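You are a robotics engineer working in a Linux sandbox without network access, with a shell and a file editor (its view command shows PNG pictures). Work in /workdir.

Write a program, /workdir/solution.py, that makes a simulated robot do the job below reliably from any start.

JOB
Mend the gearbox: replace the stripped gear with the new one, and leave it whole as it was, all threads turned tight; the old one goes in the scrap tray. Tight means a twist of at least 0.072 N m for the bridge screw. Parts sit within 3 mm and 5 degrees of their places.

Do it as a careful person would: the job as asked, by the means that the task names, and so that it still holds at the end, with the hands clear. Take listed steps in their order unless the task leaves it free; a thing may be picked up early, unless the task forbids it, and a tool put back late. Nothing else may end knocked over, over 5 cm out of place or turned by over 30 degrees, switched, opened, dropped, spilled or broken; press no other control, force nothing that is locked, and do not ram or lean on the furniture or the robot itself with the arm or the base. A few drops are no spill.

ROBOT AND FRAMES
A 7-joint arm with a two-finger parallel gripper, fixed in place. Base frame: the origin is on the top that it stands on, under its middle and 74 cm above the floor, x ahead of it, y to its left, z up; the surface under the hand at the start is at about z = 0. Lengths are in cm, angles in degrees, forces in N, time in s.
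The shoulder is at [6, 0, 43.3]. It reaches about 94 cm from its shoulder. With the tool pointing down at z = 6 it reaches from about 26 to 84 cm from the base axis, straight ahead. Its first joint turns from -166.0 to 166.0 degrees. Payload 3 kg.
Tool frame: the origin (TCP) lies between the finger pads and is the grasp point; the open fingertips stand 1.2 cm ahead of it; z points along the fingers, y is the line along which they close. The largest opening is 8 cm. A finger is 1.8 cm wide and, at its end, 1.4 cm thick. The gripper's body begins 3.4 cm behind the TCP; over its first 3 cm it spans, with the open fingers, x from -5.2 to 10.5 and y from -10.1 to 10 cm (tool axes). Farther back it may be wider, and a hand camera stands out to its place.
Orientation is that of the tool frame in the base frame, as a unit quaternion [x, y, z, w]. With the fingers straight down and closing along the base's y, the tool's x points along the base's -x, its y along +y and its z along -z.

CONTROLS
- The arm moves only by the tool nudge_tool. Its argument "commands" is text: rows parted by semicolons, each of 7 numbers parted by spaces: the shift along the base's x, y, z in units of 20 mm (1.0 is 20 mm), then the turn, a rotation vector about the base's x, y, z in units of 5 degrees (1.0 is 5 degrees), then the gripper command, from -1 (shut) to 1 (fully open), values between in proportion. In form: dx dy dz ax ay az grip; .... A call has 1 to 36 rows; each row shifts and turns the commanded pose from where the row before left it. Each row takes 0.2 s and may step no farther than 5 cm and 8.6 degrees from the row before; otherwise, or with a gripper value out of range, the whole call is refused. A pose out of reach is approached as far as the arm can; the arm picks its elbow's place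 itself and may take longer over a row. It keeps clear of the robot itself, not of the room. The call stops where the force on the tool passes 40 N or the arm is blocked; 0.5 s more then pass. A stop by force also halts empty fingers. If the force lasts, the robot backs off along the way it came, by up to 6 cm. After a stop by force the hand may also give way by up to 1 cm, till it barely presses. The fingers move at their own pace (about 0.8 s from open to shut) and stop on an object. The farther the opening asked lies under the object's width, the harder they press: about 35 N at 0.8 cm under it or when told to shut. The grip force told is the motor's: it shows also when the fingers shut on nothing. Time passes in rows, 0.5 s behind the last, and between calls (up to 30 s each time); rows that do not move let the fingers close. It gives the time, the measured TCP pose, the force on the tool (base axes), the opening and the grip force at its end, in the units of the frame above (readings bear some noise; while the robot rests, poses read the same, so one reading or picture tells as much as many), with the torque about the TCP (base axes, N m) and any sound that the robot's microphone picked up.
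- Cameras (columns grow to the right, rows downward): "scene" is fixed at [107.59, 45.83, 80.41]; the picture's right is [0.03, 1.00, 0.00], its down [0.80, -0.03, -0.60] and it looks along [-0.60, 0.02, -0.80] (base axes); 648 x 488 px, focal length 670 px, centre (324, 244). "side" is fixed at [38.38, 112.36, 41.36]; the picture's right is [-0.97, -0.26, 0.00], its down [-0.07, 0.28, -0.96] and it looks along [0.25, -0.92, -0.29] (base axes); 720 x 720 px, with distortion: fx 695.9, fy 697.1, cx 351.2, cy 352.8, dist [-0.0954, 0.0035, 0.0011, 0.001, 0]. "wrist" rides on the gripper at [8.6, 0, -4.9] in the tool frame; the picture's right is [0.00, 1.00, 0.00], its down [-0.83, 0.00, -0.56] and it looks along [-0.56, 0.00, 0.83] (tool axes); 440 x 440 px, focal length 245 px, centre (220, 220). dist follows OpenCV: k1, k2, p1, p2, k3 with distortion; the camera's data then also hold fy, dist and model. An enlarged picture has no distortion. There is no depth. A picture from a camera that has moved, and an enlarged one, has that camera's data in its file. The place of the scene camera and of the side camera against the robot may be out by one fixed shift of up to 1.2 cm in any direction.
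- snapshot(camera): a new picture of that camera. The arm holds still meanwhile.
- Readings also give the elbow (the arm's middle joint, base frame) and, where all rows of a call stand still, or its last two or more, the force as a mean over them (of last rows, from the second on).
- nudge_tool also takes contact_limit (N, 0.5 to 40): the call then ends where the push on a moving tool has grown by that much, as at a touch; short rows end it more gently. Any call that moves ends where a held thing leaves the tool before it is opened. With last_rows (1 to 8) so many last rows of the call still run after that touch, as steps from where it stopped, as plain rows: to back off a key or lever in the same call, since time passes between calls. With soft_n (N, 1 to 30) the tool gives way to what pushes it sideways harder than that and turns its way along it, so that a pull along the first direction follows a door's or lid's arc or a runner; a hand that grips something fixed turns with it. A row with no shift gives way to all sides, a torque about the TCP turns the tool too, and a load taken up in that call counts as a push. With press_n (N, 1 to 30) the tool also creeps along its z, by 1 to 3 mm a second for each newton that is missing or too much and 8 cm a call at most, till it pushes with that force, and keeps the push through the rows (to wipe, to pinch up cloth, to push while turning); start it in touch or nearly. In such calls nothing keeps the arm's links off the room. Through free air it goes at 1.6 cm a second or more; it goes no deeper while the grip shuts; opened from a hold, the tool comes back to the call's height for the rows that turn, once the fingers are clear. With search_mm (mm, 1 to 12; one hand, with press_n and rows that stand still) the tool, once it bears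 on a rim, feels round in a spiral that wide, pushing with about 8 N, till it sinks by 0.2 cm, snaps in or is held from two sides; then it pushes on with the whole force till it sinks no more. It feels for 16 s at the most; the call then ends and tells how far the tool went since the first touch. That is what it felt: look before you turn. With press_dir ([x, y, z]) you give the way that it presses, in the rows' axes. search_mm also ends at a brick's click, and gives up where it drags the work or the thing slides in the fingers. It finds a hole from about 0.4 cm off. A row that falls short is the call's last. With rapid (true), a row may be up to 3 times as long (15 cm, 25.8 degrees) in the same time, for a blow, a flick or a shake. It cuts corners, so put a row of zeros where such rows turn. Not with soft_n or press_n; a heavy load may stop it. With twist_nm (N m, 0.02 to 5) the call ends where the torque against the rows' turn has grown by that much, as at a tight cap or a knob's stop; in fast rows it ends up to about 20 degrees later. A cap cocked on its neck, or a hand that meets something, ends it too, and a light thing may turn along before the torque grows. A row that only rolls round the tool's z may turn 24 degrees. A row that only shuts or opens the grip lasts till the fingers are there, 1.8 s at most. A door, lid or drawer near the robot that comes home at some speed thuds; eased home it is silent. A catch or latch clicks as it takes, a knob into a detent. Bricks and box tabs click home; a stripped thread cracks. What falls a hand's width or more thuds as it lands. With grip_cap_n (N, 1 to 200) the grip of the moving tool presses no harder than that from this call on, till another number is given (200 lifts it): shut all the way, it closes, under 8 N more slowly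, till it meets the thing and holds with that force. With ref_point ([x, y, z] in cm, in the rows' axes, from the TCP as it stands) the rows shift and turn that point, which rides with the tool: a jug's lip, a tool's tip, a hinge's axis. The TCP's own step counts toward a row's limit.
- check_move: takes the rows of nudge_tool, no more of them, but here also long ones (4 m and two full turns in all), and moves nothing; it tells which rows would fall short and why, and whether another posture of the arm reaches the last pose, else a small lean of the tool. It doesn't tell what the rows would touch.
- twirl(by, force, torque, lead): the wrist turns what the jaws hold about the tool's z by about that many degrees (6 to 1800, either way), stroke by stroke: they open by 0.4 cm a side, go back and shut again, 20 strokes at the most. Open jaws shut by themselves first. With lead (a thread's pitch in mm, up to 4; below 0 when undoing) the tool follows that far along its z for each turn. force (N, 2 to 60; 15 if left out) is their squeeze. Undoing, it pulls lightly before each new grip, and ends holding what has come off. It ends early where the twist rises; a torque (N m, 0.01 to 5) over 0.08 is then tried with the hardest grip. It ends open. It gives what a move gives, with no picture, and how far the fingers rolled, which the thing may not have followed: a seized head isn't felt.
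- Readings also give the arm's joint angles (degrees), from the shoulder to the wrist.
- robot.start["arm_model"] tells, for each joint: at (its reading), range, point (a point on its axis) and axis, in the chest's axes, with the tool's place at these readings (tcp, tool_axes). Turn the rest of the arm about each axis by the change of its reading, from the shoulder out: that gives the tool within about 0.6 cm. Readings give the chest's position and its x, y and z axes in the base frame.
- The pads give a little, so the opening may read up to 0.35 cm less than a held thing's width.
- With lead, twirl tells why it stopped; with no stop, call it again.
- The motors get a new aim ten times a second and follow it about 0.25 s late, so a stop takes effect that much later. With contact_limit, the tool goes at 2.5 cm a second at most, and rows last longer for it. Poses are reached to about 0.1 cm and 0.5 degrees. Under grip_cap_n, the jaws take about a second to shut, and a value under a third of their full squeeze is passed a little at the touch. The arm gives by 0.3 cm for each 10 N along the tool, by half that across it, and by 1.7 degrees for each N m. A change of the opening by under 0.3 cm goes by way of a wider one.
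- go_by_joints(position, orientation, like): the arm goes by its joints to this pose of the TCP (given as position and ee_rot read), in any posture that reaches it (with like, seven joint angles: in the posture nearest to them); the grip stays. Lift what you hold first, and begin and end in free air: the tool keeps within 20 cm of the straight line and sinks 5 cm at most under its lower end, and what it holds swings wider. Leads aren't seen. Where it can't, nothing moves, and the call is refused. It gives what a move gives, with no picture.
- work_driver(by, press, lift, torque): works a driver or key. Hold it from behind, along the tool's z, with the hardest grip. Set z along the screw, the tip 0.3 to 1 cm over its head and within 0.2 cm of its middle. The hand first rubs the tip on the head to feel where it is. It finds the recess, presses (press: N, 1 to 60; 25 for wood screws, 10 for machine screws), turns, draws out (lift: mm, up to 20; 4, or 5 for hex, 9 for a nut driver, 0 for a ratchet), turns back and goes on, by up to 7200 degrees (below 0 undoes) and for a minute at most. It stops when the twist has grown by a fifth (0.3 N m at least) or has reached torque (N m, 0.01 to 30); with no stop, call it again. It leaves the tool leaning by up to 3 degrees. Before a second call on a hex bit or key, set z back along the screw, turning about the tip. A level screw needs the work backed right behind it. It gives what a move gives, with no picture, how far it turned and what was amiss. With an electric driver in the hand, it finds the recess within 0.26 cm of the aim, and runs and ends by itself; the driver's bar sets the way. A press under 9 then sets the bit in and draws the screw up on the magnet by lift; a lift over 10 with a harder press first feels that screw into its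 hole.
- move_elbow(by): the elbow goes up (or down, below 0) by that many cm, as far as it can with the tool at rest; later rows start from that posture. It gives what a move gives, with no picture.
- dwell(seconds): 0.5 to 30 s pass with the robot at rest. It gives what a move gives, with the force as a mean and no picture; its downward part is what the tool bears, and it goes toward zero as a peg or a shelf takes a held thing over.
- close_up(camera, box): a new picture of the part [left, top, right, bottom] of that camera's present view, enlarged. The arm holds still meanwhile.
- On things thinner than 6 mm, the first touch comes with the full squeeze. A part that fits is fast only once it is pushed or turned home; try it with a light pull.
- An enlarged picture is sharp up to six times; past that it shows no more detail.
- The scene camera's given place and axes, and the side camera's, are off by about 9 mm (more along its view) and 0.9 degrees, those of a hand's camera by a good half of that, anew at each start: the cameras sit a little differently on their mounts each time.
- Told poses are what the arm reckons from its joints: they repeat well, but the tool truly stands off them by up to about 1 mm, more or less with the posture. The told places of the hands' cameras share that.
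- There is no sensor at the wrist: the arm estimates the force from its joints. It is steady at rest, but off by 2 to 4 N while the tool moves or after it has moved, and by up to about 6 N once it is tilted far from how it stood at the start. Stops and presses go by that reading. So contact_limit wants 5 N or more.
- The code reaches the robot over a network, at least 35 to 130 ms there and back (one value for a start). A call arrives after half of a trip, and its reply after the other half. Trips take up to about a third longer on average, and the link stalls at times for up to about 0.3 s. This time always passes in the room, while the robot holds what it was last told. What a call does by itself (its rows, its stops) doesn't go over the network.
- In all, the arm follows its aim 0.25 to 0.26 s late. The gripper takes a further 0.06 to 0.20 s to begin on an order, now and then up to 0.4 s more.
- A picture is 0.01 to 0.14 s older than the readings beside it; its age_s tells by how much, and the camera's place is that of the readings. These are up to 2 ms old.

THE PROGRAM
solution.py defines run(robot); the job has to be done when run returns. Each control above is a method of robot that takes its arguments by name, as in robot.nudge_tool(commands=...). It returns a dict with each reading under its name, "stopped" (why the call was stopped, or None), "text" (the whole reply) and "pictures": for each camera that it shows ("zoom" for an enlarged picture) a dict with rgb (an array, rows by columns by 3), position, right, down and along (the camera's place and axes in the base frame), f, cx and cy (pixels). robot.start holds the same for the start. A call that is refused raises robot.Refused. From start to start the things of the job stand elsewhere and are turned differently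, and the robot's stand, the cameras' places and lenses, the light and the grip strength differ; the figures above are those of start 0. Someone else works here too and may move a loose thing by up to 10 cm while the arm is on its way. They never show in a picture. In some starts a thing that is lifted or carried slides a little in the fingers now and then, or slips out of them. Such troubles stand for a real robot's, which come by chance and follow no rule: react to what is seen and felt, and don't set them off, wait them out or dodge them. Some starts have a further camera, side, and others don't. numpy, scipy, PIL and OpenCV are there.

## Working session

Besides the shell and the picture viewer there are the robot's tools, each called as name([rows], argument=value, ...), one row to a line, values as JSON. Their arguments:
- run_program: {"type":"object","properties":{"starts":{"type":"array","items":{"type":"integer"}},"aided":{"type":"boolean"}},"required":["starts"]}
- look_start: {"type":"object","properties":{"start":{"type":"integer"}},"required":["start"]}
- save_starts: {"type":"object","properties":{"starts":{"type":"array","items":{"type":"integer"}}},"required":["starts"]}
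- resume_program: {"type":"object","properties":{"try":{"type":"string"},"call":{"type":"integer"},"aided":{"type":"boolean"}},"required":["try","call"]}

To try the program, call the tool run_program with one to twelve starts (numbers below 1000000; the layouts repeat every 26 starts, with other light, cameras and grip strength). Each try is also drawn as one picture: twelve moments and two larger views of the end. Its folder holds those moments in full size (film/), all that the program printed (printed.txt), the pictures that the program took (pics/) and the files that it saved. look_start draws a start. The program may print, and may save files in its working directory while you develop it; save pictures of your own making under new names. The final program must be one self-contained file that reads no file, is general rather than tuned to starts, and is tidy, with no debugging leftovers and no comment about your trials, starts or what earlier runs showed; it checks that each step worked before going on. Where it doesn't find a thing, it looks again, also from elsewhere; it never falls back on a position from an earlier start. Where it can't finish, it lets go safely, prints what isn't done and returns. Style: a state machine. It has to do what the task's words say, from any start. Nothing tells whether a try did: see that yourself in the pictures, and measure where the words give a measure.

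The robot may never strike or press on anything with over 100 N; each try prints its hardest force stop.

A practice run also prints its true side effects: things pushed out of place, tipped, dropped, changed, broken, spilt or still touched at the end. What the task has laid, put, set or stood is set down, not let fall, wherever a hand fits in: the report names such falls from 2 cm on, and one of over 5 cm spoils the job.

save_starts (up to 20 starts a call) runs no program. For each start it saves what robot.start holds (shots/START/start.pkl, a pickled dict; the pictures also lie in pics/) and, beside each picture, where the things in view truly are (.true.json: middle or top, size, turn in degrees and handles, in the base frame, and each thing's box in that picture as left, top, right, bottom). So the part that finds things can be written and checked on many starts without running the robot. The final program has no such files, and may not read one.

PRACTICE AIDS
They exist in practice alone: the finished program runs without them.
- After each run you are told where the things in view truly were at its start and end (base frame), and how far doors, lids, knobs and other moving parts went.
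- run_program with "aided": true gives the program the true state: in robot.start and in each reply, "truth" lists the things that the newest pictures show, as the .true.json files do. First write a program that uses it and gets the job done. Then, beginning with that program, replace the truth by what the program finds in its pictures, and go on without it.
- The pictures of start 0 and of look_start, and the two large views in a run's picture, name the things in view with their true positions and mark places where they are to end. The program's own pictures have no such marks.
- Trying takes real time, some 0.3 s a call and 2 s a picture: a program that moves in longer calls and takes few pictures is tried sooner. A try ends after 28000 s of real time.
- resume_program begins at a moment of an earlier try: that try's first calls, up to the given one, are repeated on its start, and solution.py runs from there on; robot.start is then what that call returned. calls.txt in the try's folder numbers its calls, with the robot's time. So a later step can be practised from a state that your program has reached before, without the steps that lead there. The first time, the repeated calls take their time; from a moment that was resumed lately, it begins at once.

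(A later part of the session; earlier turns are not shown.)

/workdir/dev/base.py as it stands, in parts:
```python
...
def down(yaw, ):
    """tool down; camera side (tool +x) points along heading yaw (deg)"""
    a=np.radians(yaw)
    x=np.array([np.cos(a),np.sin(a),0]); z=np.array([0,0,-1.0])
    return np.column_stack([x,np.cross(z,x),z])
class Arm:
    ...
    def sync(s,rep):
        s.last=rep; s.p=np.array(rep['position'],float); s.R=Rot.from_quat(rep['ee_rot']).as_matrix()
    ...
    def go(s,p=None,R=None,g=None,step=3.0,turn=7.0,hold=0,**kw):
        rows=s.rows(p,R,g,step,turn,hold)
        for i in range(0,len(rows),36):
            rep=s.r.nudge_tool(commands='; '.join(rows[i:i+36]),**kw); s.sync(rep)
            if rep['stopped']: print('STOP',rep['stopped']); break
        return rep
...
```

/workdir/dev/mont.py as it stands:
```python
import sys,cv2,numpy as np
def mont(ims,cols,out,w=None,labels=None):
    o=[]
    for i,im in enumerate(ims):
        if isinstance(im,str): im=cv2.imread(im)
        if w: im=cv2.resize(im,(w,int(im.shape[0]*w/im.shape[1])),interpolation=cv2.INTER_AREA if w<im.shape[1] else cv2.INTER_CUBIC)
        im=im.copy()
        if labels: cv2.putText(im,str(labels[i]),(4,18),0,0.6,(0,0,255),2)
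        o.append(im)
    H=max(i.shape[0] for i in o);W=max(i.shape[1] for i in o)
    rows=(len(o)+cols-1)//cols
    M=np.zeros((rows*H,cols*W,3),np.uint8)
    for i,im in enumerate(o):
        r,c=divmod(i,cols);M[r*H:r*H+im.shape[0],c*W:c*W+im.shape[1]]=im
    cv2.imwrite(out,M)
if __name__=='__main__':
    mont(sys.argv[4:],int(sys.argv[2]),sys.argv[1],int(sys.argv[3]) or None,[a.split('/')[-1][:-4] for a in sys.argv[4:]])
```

```bash
cd /workdir; head -12 runs/018_start0/printed.txt | cut -c1-200; P=runs/018_start0/pics; python3 dev/mont.py dev/m1.png 4 350 $(ls $P/*zoom.png| tail -4)
```

```text
over [51.58, 53.58, 27.05] op 3.16 F [1.4, -0.2, -1.7] Mz -0.12 j7 -12.0 [135.0, 135.0] None None
STOP stopped in row 13: the force on the tool changed by as much as was asked; the commanded pose now lies on the row's line, as far along as the tool got
touch [51.6, 53.68, 26.28] op 3.15 F [0.9, -1.1, -0.5] Mz -0.1 j7 -12.0 [135.0, 135.0] stopped in row 13: the force on the tool changed b None
press [51.72, 53.81, 26.27] op 3.15 F [-0.1, -0.4, 11.8] Mz -0.08 j7 -12.0 [135.0, 135.0] None None
turn 0.06 [52.19, 53.53, 26.18] op 3.15 F [-0.6, 0.5, 0.9] Mz -0.04 j7 17.0 [135.0, 128.0] stopped in row 33: the torque grew by the amount a None
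      [52.23, 53.5, 26.18] op 3.15 F [-0.4, 0.0, 0.3] Mz -0.02 j7 16.9 [135.0, 128.0] None None
turn 0.06 [52.3, 53.57, 26.17] op 3.15 F [0.1, 0.7, -0.1] Mz -0.01 j7 18.2 [135.0, 127.0] stopped in row 3: the torque grew by the amount as None
      [52.3, 53.57, 26.17] op 3.15 F [0.0, 0.6, -0.1] Mz -0.03 j7 18.2 [135.0, 127.0] None None
turn 0.1 [52.62, 53.49, 26.17] op 3.15 F [0.3, -0.1, -0.4] Mz -0.07 j7 30.6 [135.0, 115.0] stopped in row 14: the torque grew by the amount a None
      [52.61, 53.5, 26.17] op 3.15 F [0.4, -0.2, -0.7] Mz -0.09 j7 30.6 [135.0, 115.0] None None
turn 0.1 [52.71, 53.55, 26.17] op 3.15 F [-0.3, 0.1, -0.5] Mz -0.09 j7 35.7 [135.0, 110.0] stopped in row 7: the torque grew by the amount as None
      [52.71, 53.56, 26.17] op 3.15 F [-0.4, -0.3, -0.6] Mz -0.09 j7 35.7 [135.0, 110.0] None None
```

View /workdir/dev/m1.png

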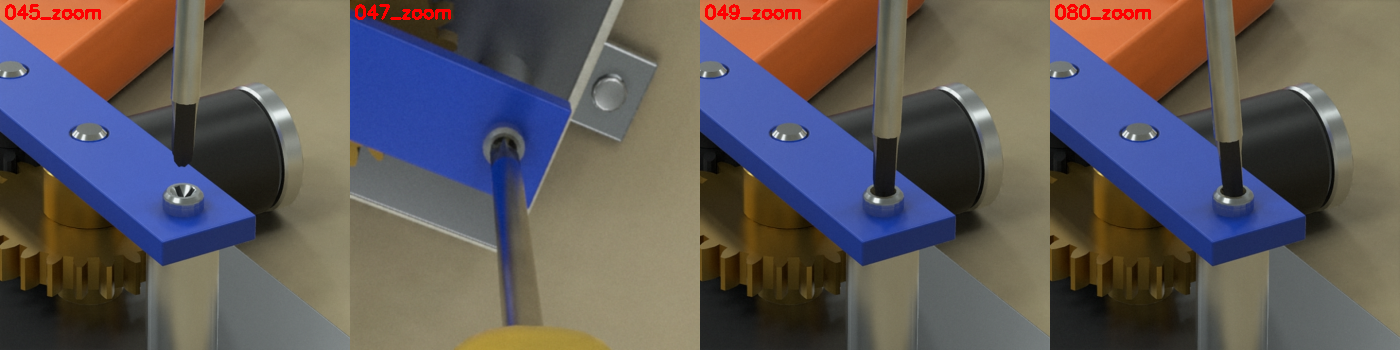

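```bash
cd /workdir; cat dev/base.py > solution.py; cat >> solution.py <<'E'
def run(robot):
    A=Arm(robot); A.g=-1
    def Y(r): return [t['yaw'] for t in r['truth'] if t['name']=='bridge screw']
    def rows(rs,**kw):
        r=robot.nudge_tool(commands='; '.join(' '.join('%.4f'%v for v in [*(np.array(x[:3])/2),0,0,x[3]/5,A.g]) for x in rs),**kw); A.sync(r); return r
    def st(r,tag): print(tag,Y(r),r['position'],'op',r['opening'],'F',r.get('mean force') or r['wrist_force'],r['stopped'] and r['stopped'][:50],r.get('sound'))
    for P,g in ((np.array([37.52,45.95,9.23]),-1),(np.array([48.69,34.78,9.23]),-0.9)):
        A.go(A.p+[0,0,1.5]); A.go(P+[0,0,1.5],down(255)); A.g=g; r=rows([(0,0,0,0)]*5)
        Q=P+[0,0,0.4]
        for k in range(3):
            A.go(Q+[0,0,0.3],down(255)); r=A.go(Q+[0,0,0.3],down(255),hold=3); F0=np.array(r['mean force'])
            tot=np.zeros(3)
            d=np.array([0,0,-(A.p[2]-Q[2])-0.5])
            for i in range(5):
                r=rows([(*(d/2),0)]*2+[(0,0,0,0)]*3); tot+=d; F=np.array(r['mean force'])-F0
                if r['stopped'] or (F[2]>32 and np.hypot(*F[:2])<3): break
                d=np.array([0.02*F[0],0.02*F[1],-0.03*(35-F[2])])
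            st(r,'press %d %s'%(i,np.round(tot,2)))
            r=rows([(0,0,0,-5)]*14); st(r,'   roll')
            r=rows([(*(-tot/2),0)]*2)
    r=A.go(Q+[0,0,2])
E
```

```text
(no output)
```

resume_program(try="runs/011_start3", call=5, aided=true)

```text
start 3: the program crashed; ended at 90 s after 44 calls; force stops 1, the hardest at 40 N; side effects: gd screw0 is still touched; picture: runs/019_start3/film.png
truly, at the start (base frame, cm): steel pinion middle [45.8, 37.6, 5.8], turned 135.0 degrees; new gear middle [66.1, 35.8, 1.6], turned -7.0 degrees; brass gear middle [40.4, 43.0, 6.3], turned 135.0 degrees; bridge plate middle [43.1, 40.3, 7.7], turned 135.0 degrees; bridge screw middle [48.7, 34.7, 7.6], turned 135.0 degrees; bridge screw middle [37.5, 45.9, 7.6], turned 135.0 degrees; stripped gear middle [43.0, 40.1, 5.8], turned 135.0 degrees; scrap top [56.1, 20.4, 0.4], turned -3.0 degrees; leaflet middle [24.6, 20.1, 13.3], turned 134.0 degrees; scrap tray middle [56.1, 20.4, 1.4], turned -3.0 degrees; cross screwdriver middle [31.3, 51.3, 1.5], turned -135.0 degrees
truly, at the end (base frame, cm): steel pinion middle [45.8, 37.6, 5.8], turned 135.0 degrees; new gear middle [66.1, 35.8, 1.6], turned -7.0 degrees; brass gear middle [40.4, 43.0, 6.3], turned 135.0 degrees; bridge plate middle [43.1, 40.3, 7.7], turned 135.0 degrees; bridge screw middle [48.7, 34.7, 7.6], turned 127.0 degrees; bridge screw middle [37.5, 45.9, 7.6], turned 112.0 degrees; stripped gear middle [43.0, 40.1, 5.8], turned 135.0 degrees; scrap top [56.1, 20.4, 0.4], turned -3.0 degrees; scrap tray middle [56.1, 20.4, 1.4], turned -3.0 degrees; cross screwdriver middle [31.3, 51.3, 1.5], turned -135.0 degrees; leaflet middle [24.6, 20.1, 13.3], turned 134.0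 degrees
press 3 [-0.22 -0.31 -1.87] [135.0, 135.0] [37.55, 46.02, 9.62] op 0.0 F [-2.14, -0.95, 32.78] None None
   roll [135.0, 116.0] [37.74, 45.93, 9.6] op 0.0 F [1.3, -6.5, 31.4] None None
press 4 [-0.34 -0.33 -1.95] [135.0, 116.0] [37.64, 46.02, 9.6] op 0.0 F [-0.6, -2.11, 33.68] None None
   roll [135.0, 113.0] [37.79, 45.87, 9.61] op 0.0 F [2.6, -6.3, 35.3] None None
press 4 [-0.24 -0.36 -1.95] [135.0, 113.0] [37.57, 46.05, 9.61] op 0.0 F [-0.69, -1.88, 33.57] None None
   roll [135.0, 112.0] [37.83, 45.88, 9.62] op 0.0 F [2.9, -7.9, 32.6] None None
press 4 [-0.38 -0.33 -1.92] [135.0, 112.0] [48.78, 34.75, 9.58] op 0.47 F [-2.34, -3.28, 32.66] None None
   roll [127.0, 112.0] [48.81, 34.71, 9.59] op 0.43 F [-0.8, -2.7, 31.2] None None
Traceback (most recent call last):
  File "solution.py", line 50, in run
    r=rows([(*(d/2),0)]*2+[(0,0,0,0)]*3); tot+=d; F=np.array(r['mean force'])-F0
                                                             ~^^^^^^^^^^^^^^
KeyError: 'mean force'
```

```bash
cd /workdir; sed -n 35,42p runs/018_start0/calls.txt; cat dev/base.py > solution.py; cat >> solution.py <<'E'
def run(robot):
    A=Arm(robot); A.g=-1
    def Y(r): return [t['yaw'] for t in r['truth'] if t['name']=='bridge screw'][1]
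    def st(r,tag): print(tag,r['position'],'F',r['wrist_force'],'j7',r['joint angles'][6],Y(r),r['stopped'] and r['stopped'][:40],[l for l in r['text'].split('\n') if 'sound' in l or 'hear' in l])
    S=np.array([51.66,53.02,8.2]); off=A.p-S; off[2]=0; R0=A.R.copy()
    def turn(deg,step=1.0,**kw):
        n=int(abs(deg)/step)
        r=robot.nudge_tool(commands='; '.join(['0 0 0 0 0 %.3f -1'%(np.sign(deg)*step/5)]*n),ref_point=[float(x) for x in S-A.p],**kw); A.sync(r); return r
    r=robot.nudge_tool(commands='0 0 -0.1 0 0 0 -1'); A.sync(r); st(r,'down')
    r=turn(-30); st(r,'engage')
    r=robot.nudge_tool(commands='0 0 -0.08 0 0 0 -1'); A.sync(r); st(r,'down')
    for tq in (0.05,0.072,0.1,0.072,0.12,0.15,0.15,0.2,0.2,0.25,0.3):
        y=Y(r)
        r=turn(max(150-y,4),2.5)
        for k in range(3):
            r=turn(-36*1.5,1.5,twist_nm=tq)
            if r['stopped']: break
        st(r,'turn %g'%tq)
        if r['wrist_force'][2]<2: r=robot.nudge_tool(commands='0 0 -0.06 0 0 0 -1'); A.sync(r)
    robot.close_up(camera='side',box=[330,450,410,530])
E
```

```text
35 36.3 s nudge_tool
36 37.0 s nudge_tool
37 37.1 s close_up
38 40.3 s nudge_tool
39 40.4 s close_up
40 40.4 s close_up
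41 42.0 s nudge_tool
42 49.4 s nudge_tool
```

resume_program(try="runs/018_start0", call=38, aided=true)

```text
start 0: the program ran to its end; ended at 174 s after 39 calls; force stops 0; side effects: gd driver is still touched; picture: runs/020_start0/film.png
truly, at the start (base frame, cm): steel pinion middle [60.0, 44.7, 5.8], turned 135.0 degrees; new gear middle [73.4, 45.5, 1.6], turned 70.0 degrees; brass gear middle [54.6, 50.1, 6.3], turned 135.0 degrees; bridge plate middle [57.3, 47.4, 7.7], turned 135.0 degrees; bridge screw middle [62.9, 41.8, 7.6], turned 135.0 degrees; bridge screw middle [51.7, 53.0, 7.6], turned 135.0 degrees; stripped gear middle [57.1, 47.2, 5.8], turned 135.0 degrees; scrap top [63.3, 29.6, 0.4], turned 76.0 degrees; leaflet middle [36.4, 15.6, 13.3], turned 150.0 degrees; scrap tray middle [63.3, 29.6, 1.4], turned 76.0 degrees; label roll middle [63.6, -14.1, 13.5], turned 135.0 degrees
truly, at the end (base frame, cm): steel pinion middle [60.0, 44.7, 5.8], turned 135.0 degrees; new gear middle [73.4, 45.5, 1.6], turned 70.0 degrees; brass gear middle [54.6, 50.1, 6.3], turned 135.0 degrees; bridge plate middle [57.3, 47.4, 7.7], turned 135.0 degrees; bridge screw middle [62.9, 41.8, 7.6], turned 135.0 degrees; bridge screw middle [51.7, 53.0, 7.6], turned 77.0 degrees; stripped gear middle [57.1, 47.2, 5.8], turned 135.0 degrees; scrap top [63.3, 29.6, 0.4], turned 76.0 degrees; cross screwdriver middle [51.0, 53.4, 18.3], turned -178.0 degrees; scrap tray middle [63.3, 29.6, 1.4], turned 76.0 degrees; leaflet middle [36.4, 15.6, 13.3], turned 150.0 degrees
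down [51.63, 53.63, 26.27] F [0.2, -0.4, 2.4] j7 -12.2 135.0 None []
engage [51.92, 53.59, 26.16] F [-0.1, 1.0, 2.2] j7 16.4 130.0 None []
down [51.95, 53.57, 26.16] F [-0.6, 0.5, 4.4] j7 16.3 130.0 None []
turn 0.05 [52.2, 53.37, 26.16] F [0.5, -0.1, 0.1] j7 30.6 113.0 stopped in row 26: the torque grew by th []
turn 0.072 [52.02, 53.52, 26.17] F [-0.7, 0.8, -0.2] j7 20.0 126.0 stopped in row 17: the torque grew by th []
turn 0.1 [52.15, 53.41, 26.19] F [-0.5, -0.2, -0.3] j7 31.7 114.0 stopped in row 24: the torque grew by th []
turn 0.072 [51.91, 53.54, 26.19] F [1.2, -0.4, -0.2] j7 12.7 133.0 stopped in row 12: the torque grew by th []
turn 0.12 [52.05, 53.44, 26.18] F [-0.5, 0.0, -0.1] j7 19.4 126.0 stopped in row 16: the torque grew by th []
turn 0.15 [52.13, 53.43, 26.18] F [0.0, -0.2, 0.1] j7 24.8 121.0 stopped in row 20: the torque grew by th []
turn 0.15 [52.12, 53.39, 26.2] F [0.1, 0.3, -0.8] j7 33.1 113.0 stopped in row 25: the torque grew by th []
turn 0.2 [52.19, 53.31, 26.17] F [-0.2, 0.3, -1.0] j7 39.3 106.0 stopped in row 29: the torque grew by th []
turn 0.2 [52.03, 53.49, 26.19] F [-0.3, 0.2, 1.1] j7 27.7 119.0 stopped in row 21: the torque grew by th []
turn 0.25 [52.19, 53.17, 26.18] F [-0.1, 0.4, 1.2] j7 63.3 82.0 stopped in row 10: the torque grew by th []
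turn 0.3 [52.15, 53.05, 26.18] F [0.5, -0.9, 0.2] j7 67.6 77.0 stopped in row 14: the torque grew by th []
```

```bash
cd /workdir; ls; ls runs; cat dev/base.py; cat shots/0/pics/*scene*.true.json | head -c 5000
```

```text
dev
pics
runs
shots
solution.py
start0
003_start0
004_start0
005_start0
006_start0
007_start0
008_start0
009_start0
010_start1
010_start2
010_start3
010_start4
010_start5
010_start6
011_start3
012_start3
013_start3
014_start3
015_start0
016_start0
017_start0
018_start0
019_start3
020_start0
import numpy as np, cv2, time, pickle, os
from scipy.spatial.transform import Rotation as Rot

def down(yaw, ):
    """tool down; camera side (tool +x) points along heading yaw (deg)"""
    a=np.radians(yaw)
    x=np.array([np.cos(a),np.sin(a),0]); z=np.array([0,0,-1.0])
    return np.column_stack([x,np.cross(z,x),z])
class Arm:
    def __init__(s,robot):
        s.r=robot; s.last=robot.start; s.p=np.array(robot.start['position'],float); s.R=Rot.from_quat(robot.start['ee_rot']).as_matrix(); s.g=1.0
    def sync(s,rep):
        s.last=rep; s.p=np.array(rep['position'],float); s.R=Rot.from_quat(rep['ee_rot']).as_matrix()
    def rows(s,p=None,R=None,g=None,step=3.0,turn=7.0,hold=0):
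        p=s.p if p is None else np.array(p,float); R=s.R if R is None else R
        if g is not None: s.g=g
        d=p-s.p; rv=np.degrees(Rot.from_matrix(R@s.R.T).as_rotvec())
        n=int(max(1,np.ceil(np.linalg.norm(d)/step),np.ceil(np.linalg.norm(rv)/turn)))
        row=' '.join('%.5f'%v for v in [*(d/n/2),*(rv/n/5),s.g])
        return [row]*n+['0 0 0 0 0 0 %.4f'%s.g]*hold
    def go(s,p=None,R=None,g=None,step=3.0,turn=7.0,hold=0,**kw):
        rows=s.rows(p,R,g,step,turn,hold)
        for i in range(0,len(rows),36):
            rep=s.r.nudge_tool(commands='; '.join(rows[i:i+36]),**kw); s.sync(rep)
            if rep['stopped']: print('STOP',rep['stopped']); break
        return rep
def show(rep,tag=''):
    print(tag,'|',rep['text'].replace('\n',' | '))
def brief(rep,tag=''):
    t=rep['text'].split('\n')
    skip=('chest','elbow','joint angles','joints allow','ee_rot')
    print(tag,'|',' | '.join(x for x in t if not x.startswith(skip)))
def tr(rep,names=('bridge screw',)):
    for t in rep.get('truth') or []:
        if t['name'] in names: print('     T',t['name'],t['centre'],t['yaw'],t['tilt'],t['foot_top_z'])
{"time_s": 0.0, "things": [{"name": "steel pinion", "centre": [60.0, 44.7, 5.8], "size": [2.8, 2.8, 3.1], "yaw": 135.0, "tilt": 0, "foot_top_z": [4.2, 7.3], "box": [302, 308, 320, 325]}, {"name": "new gear", "centre": [73.4, 45.5, 1.6], "size": [5.6, 5.6, 3.1], "yaw": 70.0, "tilt": 0, "foot_top_z": [0.0, 3.1], "box": [296, 402, 342, 448]}, {"name": "brass gear", "centre": [54.6, 50.1, 6.3], "size": [5.6, 5.6, 2.0], "yaw": 135.0, "tilt": 0, "foot_top_z": [5.3, 7.3], "box": [329, 256, 370, 294]}, {"name": "bridge plate", "centre": [57.3, 47.4, 7.7], "size": [18.0, 2.4, 0.6], "yaw": 135.0, "tilt": 0, "foot_top_z": [7.4, 8.0], "box": [274, 237, 382, 334]},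 {"name": "bridge screw", "centre": [62.9, 41.8, 7.6], "size": [0.9, 0.9, 1.5], "yaw": 135.0, "tilt": 0, "foot_top_z": [6.9, 8.4], "box": [283, 316, 290, 324]}, {"name": "bridge screw", "centre": [51.7, 53.0, 7.6], "size": [0.9, 0.9, 1.5], "yaw": 135.0, "tilt": 0, "foot_top_z": [6.9, 8.4], "box": [366, 243, 373, 249]}, {"name": "stripped gear", "centre": [57.1, 47.2, 5.8], "size": [5.6, 5.1, 3.1], "yaw": 135.0, "tilt": 0, "foot_top_z": [4.2, 7.3], "box": [311, 280, 351, 316]}, {"name": "scrap", "top": [63.3, 29.6, 0.4], "size": [12.4, 10.4], "yaw": 76.0}, {"name": "leaflet", "centre": [36.4, 15.6, 13.3], "size": [42.0, 19.3, 26.5], "yaw": 150.0, "tilt": 0, "foot_top_z": [0.0, 26.5], "box": [0, 0, 246, 334]}, {"name": "scrap tray", "centre": [63.3, 29.6, 1.4], "size": [13.0, 11.0, 2.8], "yaw": 76.0, "tilt": 0, "foot_top_z": [0.0, 2.8], "box": [135, 304, 254, 401]}, {"name": "label roll", "centre": [63.6, -14.1, 13.5], "size": [7.0, 6.7, 5.0], "yaw": 135.0, "tilt": 0, "foot_top_z": [11.0, 16.0]}]}
```

View /workdir/start0/pics/000_scene.png

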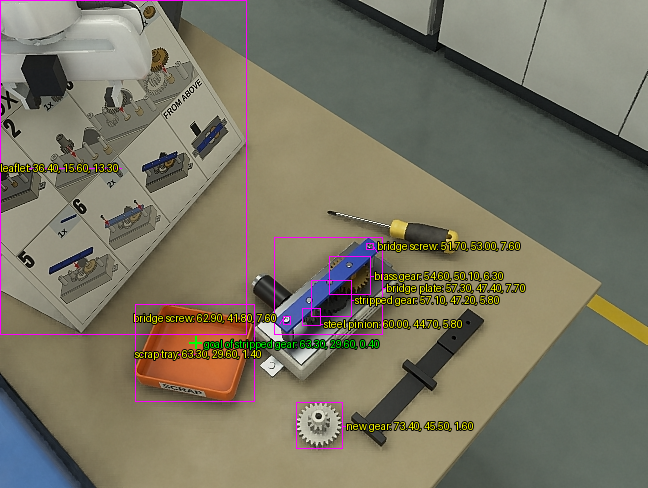

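```bash
cd /workdir; cat runs/004_start0/calls.txt | cut -c1-200; ls runs/003_start0/pics runs/004_start0/pics; cat runs/004_start0/printed.txt | cut -c1-400 | head -40; ls dev
```

```text
1 1.2 s nudge_tool
2 3.9 s nudge_tool
3 4.0 s close_up
4 5.7 s nudge_tool
5 5.8 s close_up
6 7.7 s nudge_tool
7 7.8 s close_up
8 9.3 s nudge_tool
9 11.9 s nudge_tool
10 12.6 s nudge_tool
11 12.7 s close_up
12 12.7 s close_up
13 14.7 s nudge_tool
14 14.7 s close_up
15 21.9 s twirl
16 21.9 s close_up
17 57.2 s twirl
18 57.2 s close_up
19 130.3 s twirl
20 130.3 s close_up
runs/003_start0/pics:
000_scene.json
000_scene.png
000_side.json
000_side.png
000_wrist.json
000_wrist.png
001_zoom.json
001_zoom.png
002_zoom.json
002_zoom.png
003_zoom.json
003_zoom.png
004_zoom.json
004_zoom.png
007_wrist.json
007_wrist.png
010_wrist.json
010_wrist.png
011_zoom.json
011_zoom.png
013_wrist.json
013_wrist.png
014_zoom.json
014_zoom.png
016_wrist.json
016_wrist.png
017_zoom.json
017_zoom.png
019_wrist.json
019_wrist.png
022_wrist.json
022_wrist.png

runs/004_start0/pics:
000_scene.json
000_scene.png
000_side.json
000_side.png
000_wrist.json
000_wrist.png
003_zoom.json
003_zoom.png
006_zoom.json
006_zoom.png
008_zoom.json
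008_zoom.png
013_zoom.json
013_zoom.png
014_zoom.json
014_zoom.png
016_zoom.json
016_zoom.png
019_zoom.json
019_zoom.png
022_zoom.json
022_zoom.png
025_zoom.json
025_zoom.png
 | time: 5.7 | position: [62.94, 41.72, 14.01] | wrist_force: [-0.6, 1.1, 0.8] | moment: [-0.11, -0.17, -0.02] | opening: 2.02 | grip_force: 0.0
 | time: 7.7 | position: [62.89, 41.71, 13.96] | wrist_force: [-0.6, 0.6, 0.0] | mean force: [-0.38, 0.82, 0.06] | moment: [-0.04, -0.13, -0.04] | opening: 0.0 | grip_force: 25.8
 | time: 9.3 | position: [62.92, 41.78, 10.5] | wrist_force: [0.0, 0.0, 0.6] | mean force: [0.04, 0.12, 0.55] | moment: [-0.05, -0.06, -0.01] | opening: 2.0 | grip_force: 0.2
STOP stopped in row 10: the force on the tool changed by as much as was asked; the commanded pose now lies on the row's line, as far along as the tool got
touch | time: 11.9 | position: [62.86, 41.77, 9.24] | wrist_force: [-0.6, 0.3, 0.8] | moment: [-0.14, 0.03, -0.08] | opening: 2.0 | grip_force: 0.1 | stopped in row 10: the force on the tool changed by as much as was asked; the commanded pose now lies on the row's line, as far along as the tool got
 | time: 12.6 | position: [62.96, 41.77, 9.32] | wrist_force: [-0.4, 0.5, -0.4] | moment: [-0.12, 0.0, -0.1] | opening: 2.0 | grip_force: 0.0
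 | time: 14.7 | position: [62.88, 41.82, 9.32] | wrist_force: [-1.9, 1.7, 0.0] | mean force: [-1.66, 1.62, 0.01] | moment: [-0.06, 0.03, -0.08] | opening: 0.77 | grip_force: 35.2
twirl | time: 21.9 | position: [62.82, 41.85, 9.34] | wrist_force: [0.5, -0.1, 0.1] | mean force: [0.49, 0.09, 0.14] | moment: [-0.07, 0.04, -0.02] | opening: 1.47 | grip_force: 0.0 | fingers rolled: -90.0 | strokes: 2
     T bridge screw [62.9, 41.8, 7.6] -135.0 0 [6.9, 8.4]
     T bridge screw [51.7, 53.0, 7.6] 135.0 0 [6.9, 8.4]
twirl | time: 57.2 | position: [62.85, 41.8, 9.42] | wrist_force: [-1.1, 0.5, -0.4] | mean force: [-1.03, 0.53, -0.37] | moment: [-0.11, 0.02, -0.06] | opening: 1.47 | grip_force: 0.1 | fingers rolled: -360.0 | strokes: 4
     T bridge screw [62.9, 41.8, 7.7] -136.0 0 [7.0, 8.5]
     T bridge screw [51.7, 53.0, 7.6] 135.0 0 [6.9, 8.4]
twirl | time: 130.3 | position: [62.87, 41.86, 9.67] | wrist_force: [-0.7, -0.5, -0.9] | mean force: [-0.85, -0.45, -0.77] | moment: [0.01, -0.11, -0.01] | opening: 1.5 | grip_force: 0.0 | fingers rolled: -1020.0 | strokes: 7
     T bridge screw [62.9, 41.8, 8.0] 163.0 0 [7.2, 8.7]
     T bridge screw [51.7, 53.0, 7.6] 135.0 0 [6.9, 8.4]
base.py
m1.png
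m2.png
mont.py
```

```bash
cd /workdir; python3 - <<'E'
import json,glob,numpy as np
for s in range(26):
    T={}
    for f in glob.glob(f'shots/{s}/pics/*.true.json'):
        for t in json.load(open(f))['things']:
            T.setdefault(t['name'],t)
    def c(n):
        t=T.get(n)
        return (str(t.get('centre',t.get('top'))[:2])+' %d'%t['yaw']) if t else '-'
    print(s,'B',c('bridge plate'),'| N',c('new gear'),'| T',c('scrap tray'),'| L',c('leaflet'),'|',[ (k,T[k]['centre']) for k in T if k not in ('bridge plate','new gear','scrap tray','leaflet','scrap','steel pinion','brass gear','bridge screw','stripped gear') and 'centre' in T[k]])
E
```

```text
0 B [57.3, 47.4] 135 | N [73.4, 45.5] 70 | T [63.3, 29.6] 76 | L [36.4, 15.6] 150 | [('label roll', [63.6, -14.1, 13.5])]
1 B [60.8, 36.8] 135 | N [82.6, 23.7] 38 | T - | L [39.8, 11.5] 133 | [('label roll', [67.2, -24.7, 13.5]), ('label printer power switch', [49.4, -36.4, 16.9]), ('label printer print key', [51.8, -40.0, 16.7])]
2 B [50.2, 40.3] 135 | N [74.2, 32.3] -7 | T [64.4, 18.3] 135 | L [33.5, 14.6] 124 | [('label roll', [56.6, -21.2, 13.5])]
3 B [43.1, 40.3] 135 | N [66.1, 35.8] -7 | T [56.1, 20.4] -3 | L [24.6, 20.1] 134 | [('cross screwdriver', [31.3, 51.3, 1.5])]
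4 B [50.2, 40.3] 135 | N [79.3, 38.5] 25 | T [72.5, 26.2] -50 | L [27.7, 24.2] 139 | []
5 B [43.1, 54.4] 135 | N [43.8, 65.3] 6 | T - | L [18.0, 31.9] 123 | [('label roll', [49.5, -7.1, 13.5]), ('label printer power switch', [31.8, -18.7, 16.9])]
6 B [50.2, 40.3] 135 | N [70.8, 39.0] 15 | T [65.1, 25.2] 130 | L [24.9, 23.2] 124 | [('cross screwdriver', [36.6, 52.7, 1.5])]
7 B [57.3, 47.4] 135 | N [67.2, 49.1] -72 | T - | L [37.4, 26.6] 137 | [('label roll', [63.6, -14.1, 13.5]), ('label printer power switch', [45.9, -25.8, 16.9])]
8 B [60.8, 43.8] 135 | N [78.0, 41.8] 127 | T - | L [40.7, 20.6] 126 | []
9 B [64.3, 40.3] 135 | N [69.7, 45.6] -125 | T - | L [46.9, 13.5] 134 | [('cross screwdriver', [45.4, 47.6, 1.5])]
10 B [50.2, 33.2] 135 | N [54.4, 40.2] 173 | T - | L [27.7, 18.7] 134 | [('cross screwdriver', [40.6, 54.7, 1.5])]
11 B [60.8, 36.8] 135 | N [82.6, 32.4] -172 | T - | L [37.8, 10.9] 130 | [('cross screwdriver', [43.6, 49.3, 1.5])]
12 B [53.7, 50.9] 135 | N [56.6, 59.1] -32 | T - | L [31.4, 25.5] 138 | []
13 B [57.3, 47.4] 135 | N [59.9, 56.9] 86 | T - | L [41.6, 22.7] 152 | [('cross screwdriver', [48.1, 58.5, 1.5])]
14 B [53.7, 43.8] 135 | N [40.4, 40.8] -136 | T [62.3, 23.9] 128 | L [29.1, 20.0] 142 | [('label roll', [60.1, -17.7, 13.5])]
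15 B [7.0, 64.0] 180 | N [17.0, 71.6] 37 | T - | L [9.4, 40.5] -173 | []
16 B [57.3, 40.3] 135 | N [67.9, 41.0] -65 | T - | L - | [('cross screwdriver', [37.9, 51.7, 1.5])]
17 B [53.7, 43.8] 135 | N [74.4, 38.6] 174 | T - | L [38.2, 22.8] 134 | [('label roll', [60.1, -17.7, 13.5]), ('label printer lid', [35.4, -44.5, 23.8])]
18 B [57.3, 47.4] 135 | N [68.5, 46.8] 55 | T - | L [36.2, 26.6] 117 | [('cross screwdriver', [45.8, 59.0, 1.5])]
19 B [50.2, 33.2] 135 | N [73.6, 28.1] -46 | T [63.8, 16.0] 134 | L [36.0, 9.0] 149 | [('cross screwdriver', [37.9, 52.3, 1.5])]
20 B [53.7, 29.7] 135 | N [62.1, 31.9] -142 | T [66.8, 12.1] 120 | L [39.0, 7.3] 142 | [('cross screwdriver', [42.3, 46.1, 1.5])]
21 B [57.3, 33.2] 135 | N [78.1, 14.1] 3 | T - | L [39.1, 10.4] 126 | []
22 B [64.3, 40.3] 135 | N [77.8, 38.1] -162 | T - | L [43.6, 18.1] 129 | []
23 B [57.3, 33.2] 135 | N [75.8, 31.4] -172 | T - | L [41.4, 9.4] 153 | [('cross screwdriver', [43.7, 49.5, 1.5])]
24 B [57.3, 47.4] 135 | N [79.9, 35.3] 33 | T - | L - | []
25 B [57.3, 33.2] 135 | N [68.9, 32.3] -97 | T [73.0, 15.4] 88 | L [35.1, 14.2] 133 | [('label roll', [63.6, -28.3, 13.5])]
```

```bash
cd /workdir; cat dev/mont.py; P=runs/003_start0/pics; python3 dev/mont.py dev/m1.png 3 520 $P/001_zoom.png $P/002_zoom.png $P/007_wrist.png $P/011_zoom.png $P/014_zoom.png $P/017_zoom.png
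```

```text
import sys,cv2,numpy as np
def mont(ims,cols,out,w=None,labels=None):
    o=[]
    for i,im in enumerate(ims):
        if isinstance(im,str): im=cv2.imread(im)
        if w: im=cv2.resize(im,(w,int(im.shape[0]*w/im.shape[1])),interpolation=cv2.INTER_AREA if w<im.shape[1] else cv2.INTER_CUBIC)
        im=im.copy()
        if labels: cv2.putText(im,str(labels[i]),(4,18),0,0.6,(0,0,255),2)
        o.append(im)
    H=max(i.shape[0] for i in o);W=max(i.shape[1] for i in o)
    rows=(len(o)+cols-1)//cols
    M=np.zeros((rows*H,cols*W,3),np.uint8)
    for i,im in enumerate(o):
        r,c=divmod(i,cols);M[r*H:r*H+im.shape[0],c*W:c*W+im.shape[1]]=im
    cv2.imwrite(out,M)
if __name__=='__main__':
    mont(sys.argv[4:],int(sys.argv[2]),sys.argv[1],int(sys.argv[3]) or None,[a.split('/')[-1][:-4] for a in sys.argv[4:]])
```

View /workdir/dev/m1.png

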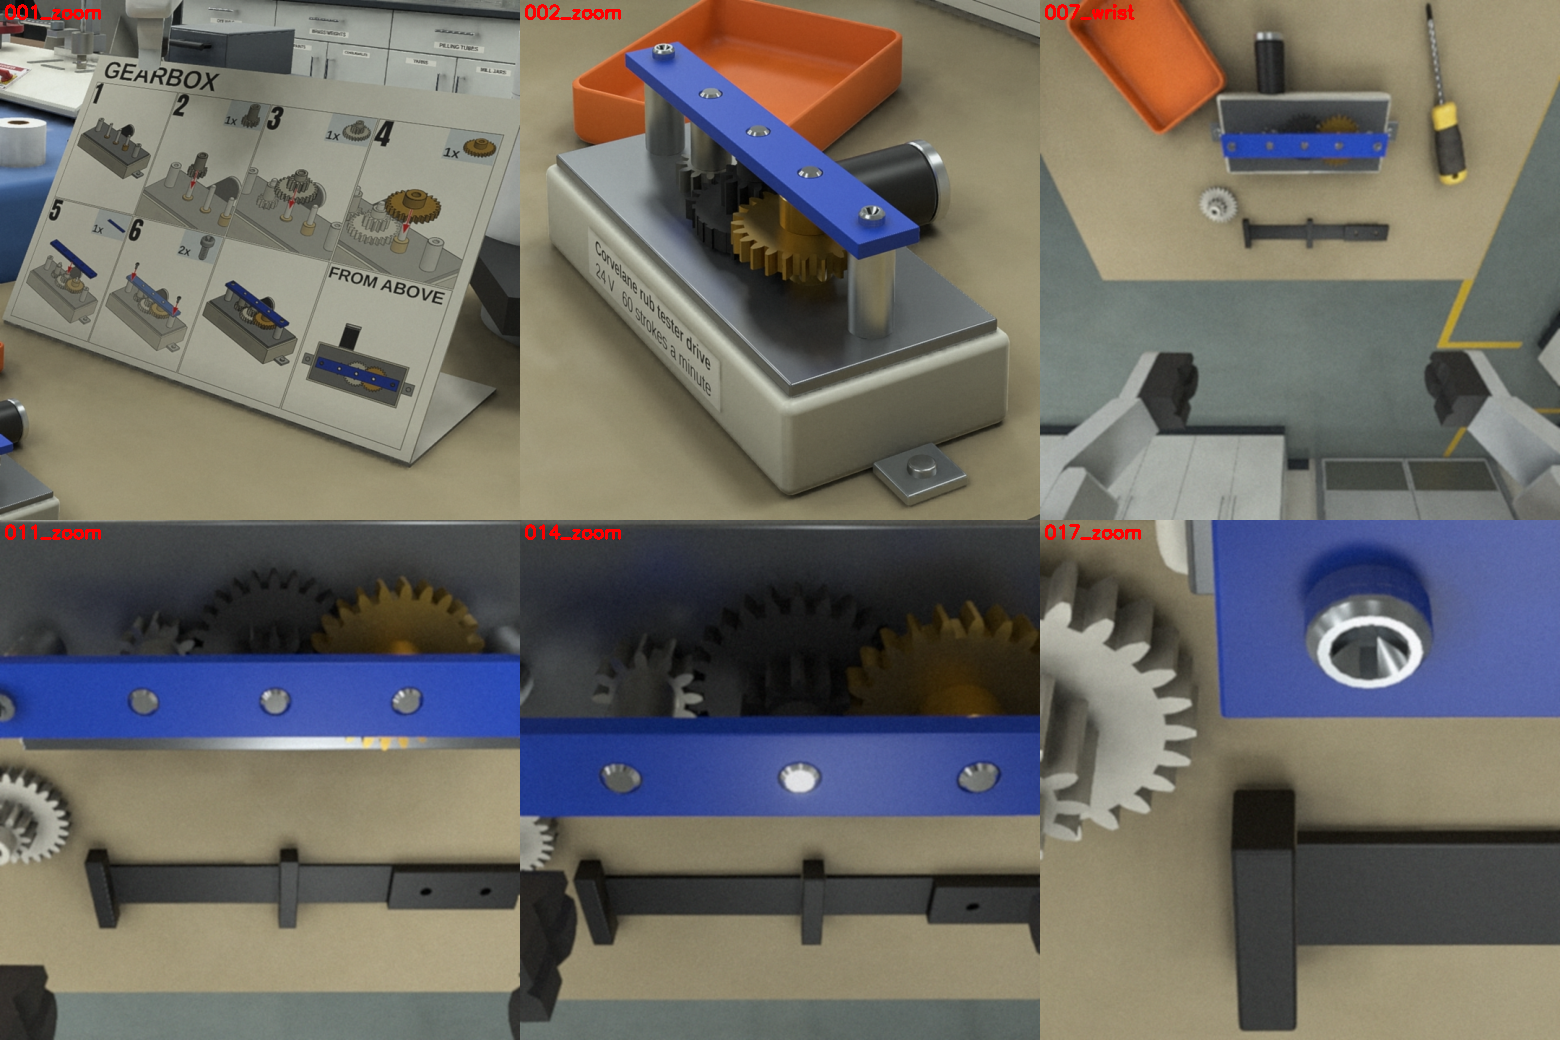

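```bash
cd /workdir; P=runs/003_start0/pics; python3 dev/mont.py dev/m1.png 2 700 $P/003_zoom.png $P/004_zoom.png $P/019_wrist.png $P/022_wrist.png; cat $P/003_zoom.json; cat $P/004_zoom.json
```

```text
{"position": [38.38, 112.36, 41.36], "right": [-0.9651, -0.262, 0.0], "down": [-0.0748, 0.2755, -0.9584], "along": [0.2511, -0.9249, -0.2855], "f": 2396.9, "cx": 824.5, "cy": -404.2, "age_s": 0.088}{"position": [38.38, 112.36, 41.36], "right": [-0.9651, -0.262, 0.0], "down": [-0.0748, 0.2755, -0.9584], "along": [0.2511, -0.9249, -0.2855], "f": 2982.0, "cx": -30.5, "cy": -762.4, "age_s": 0.081}
```

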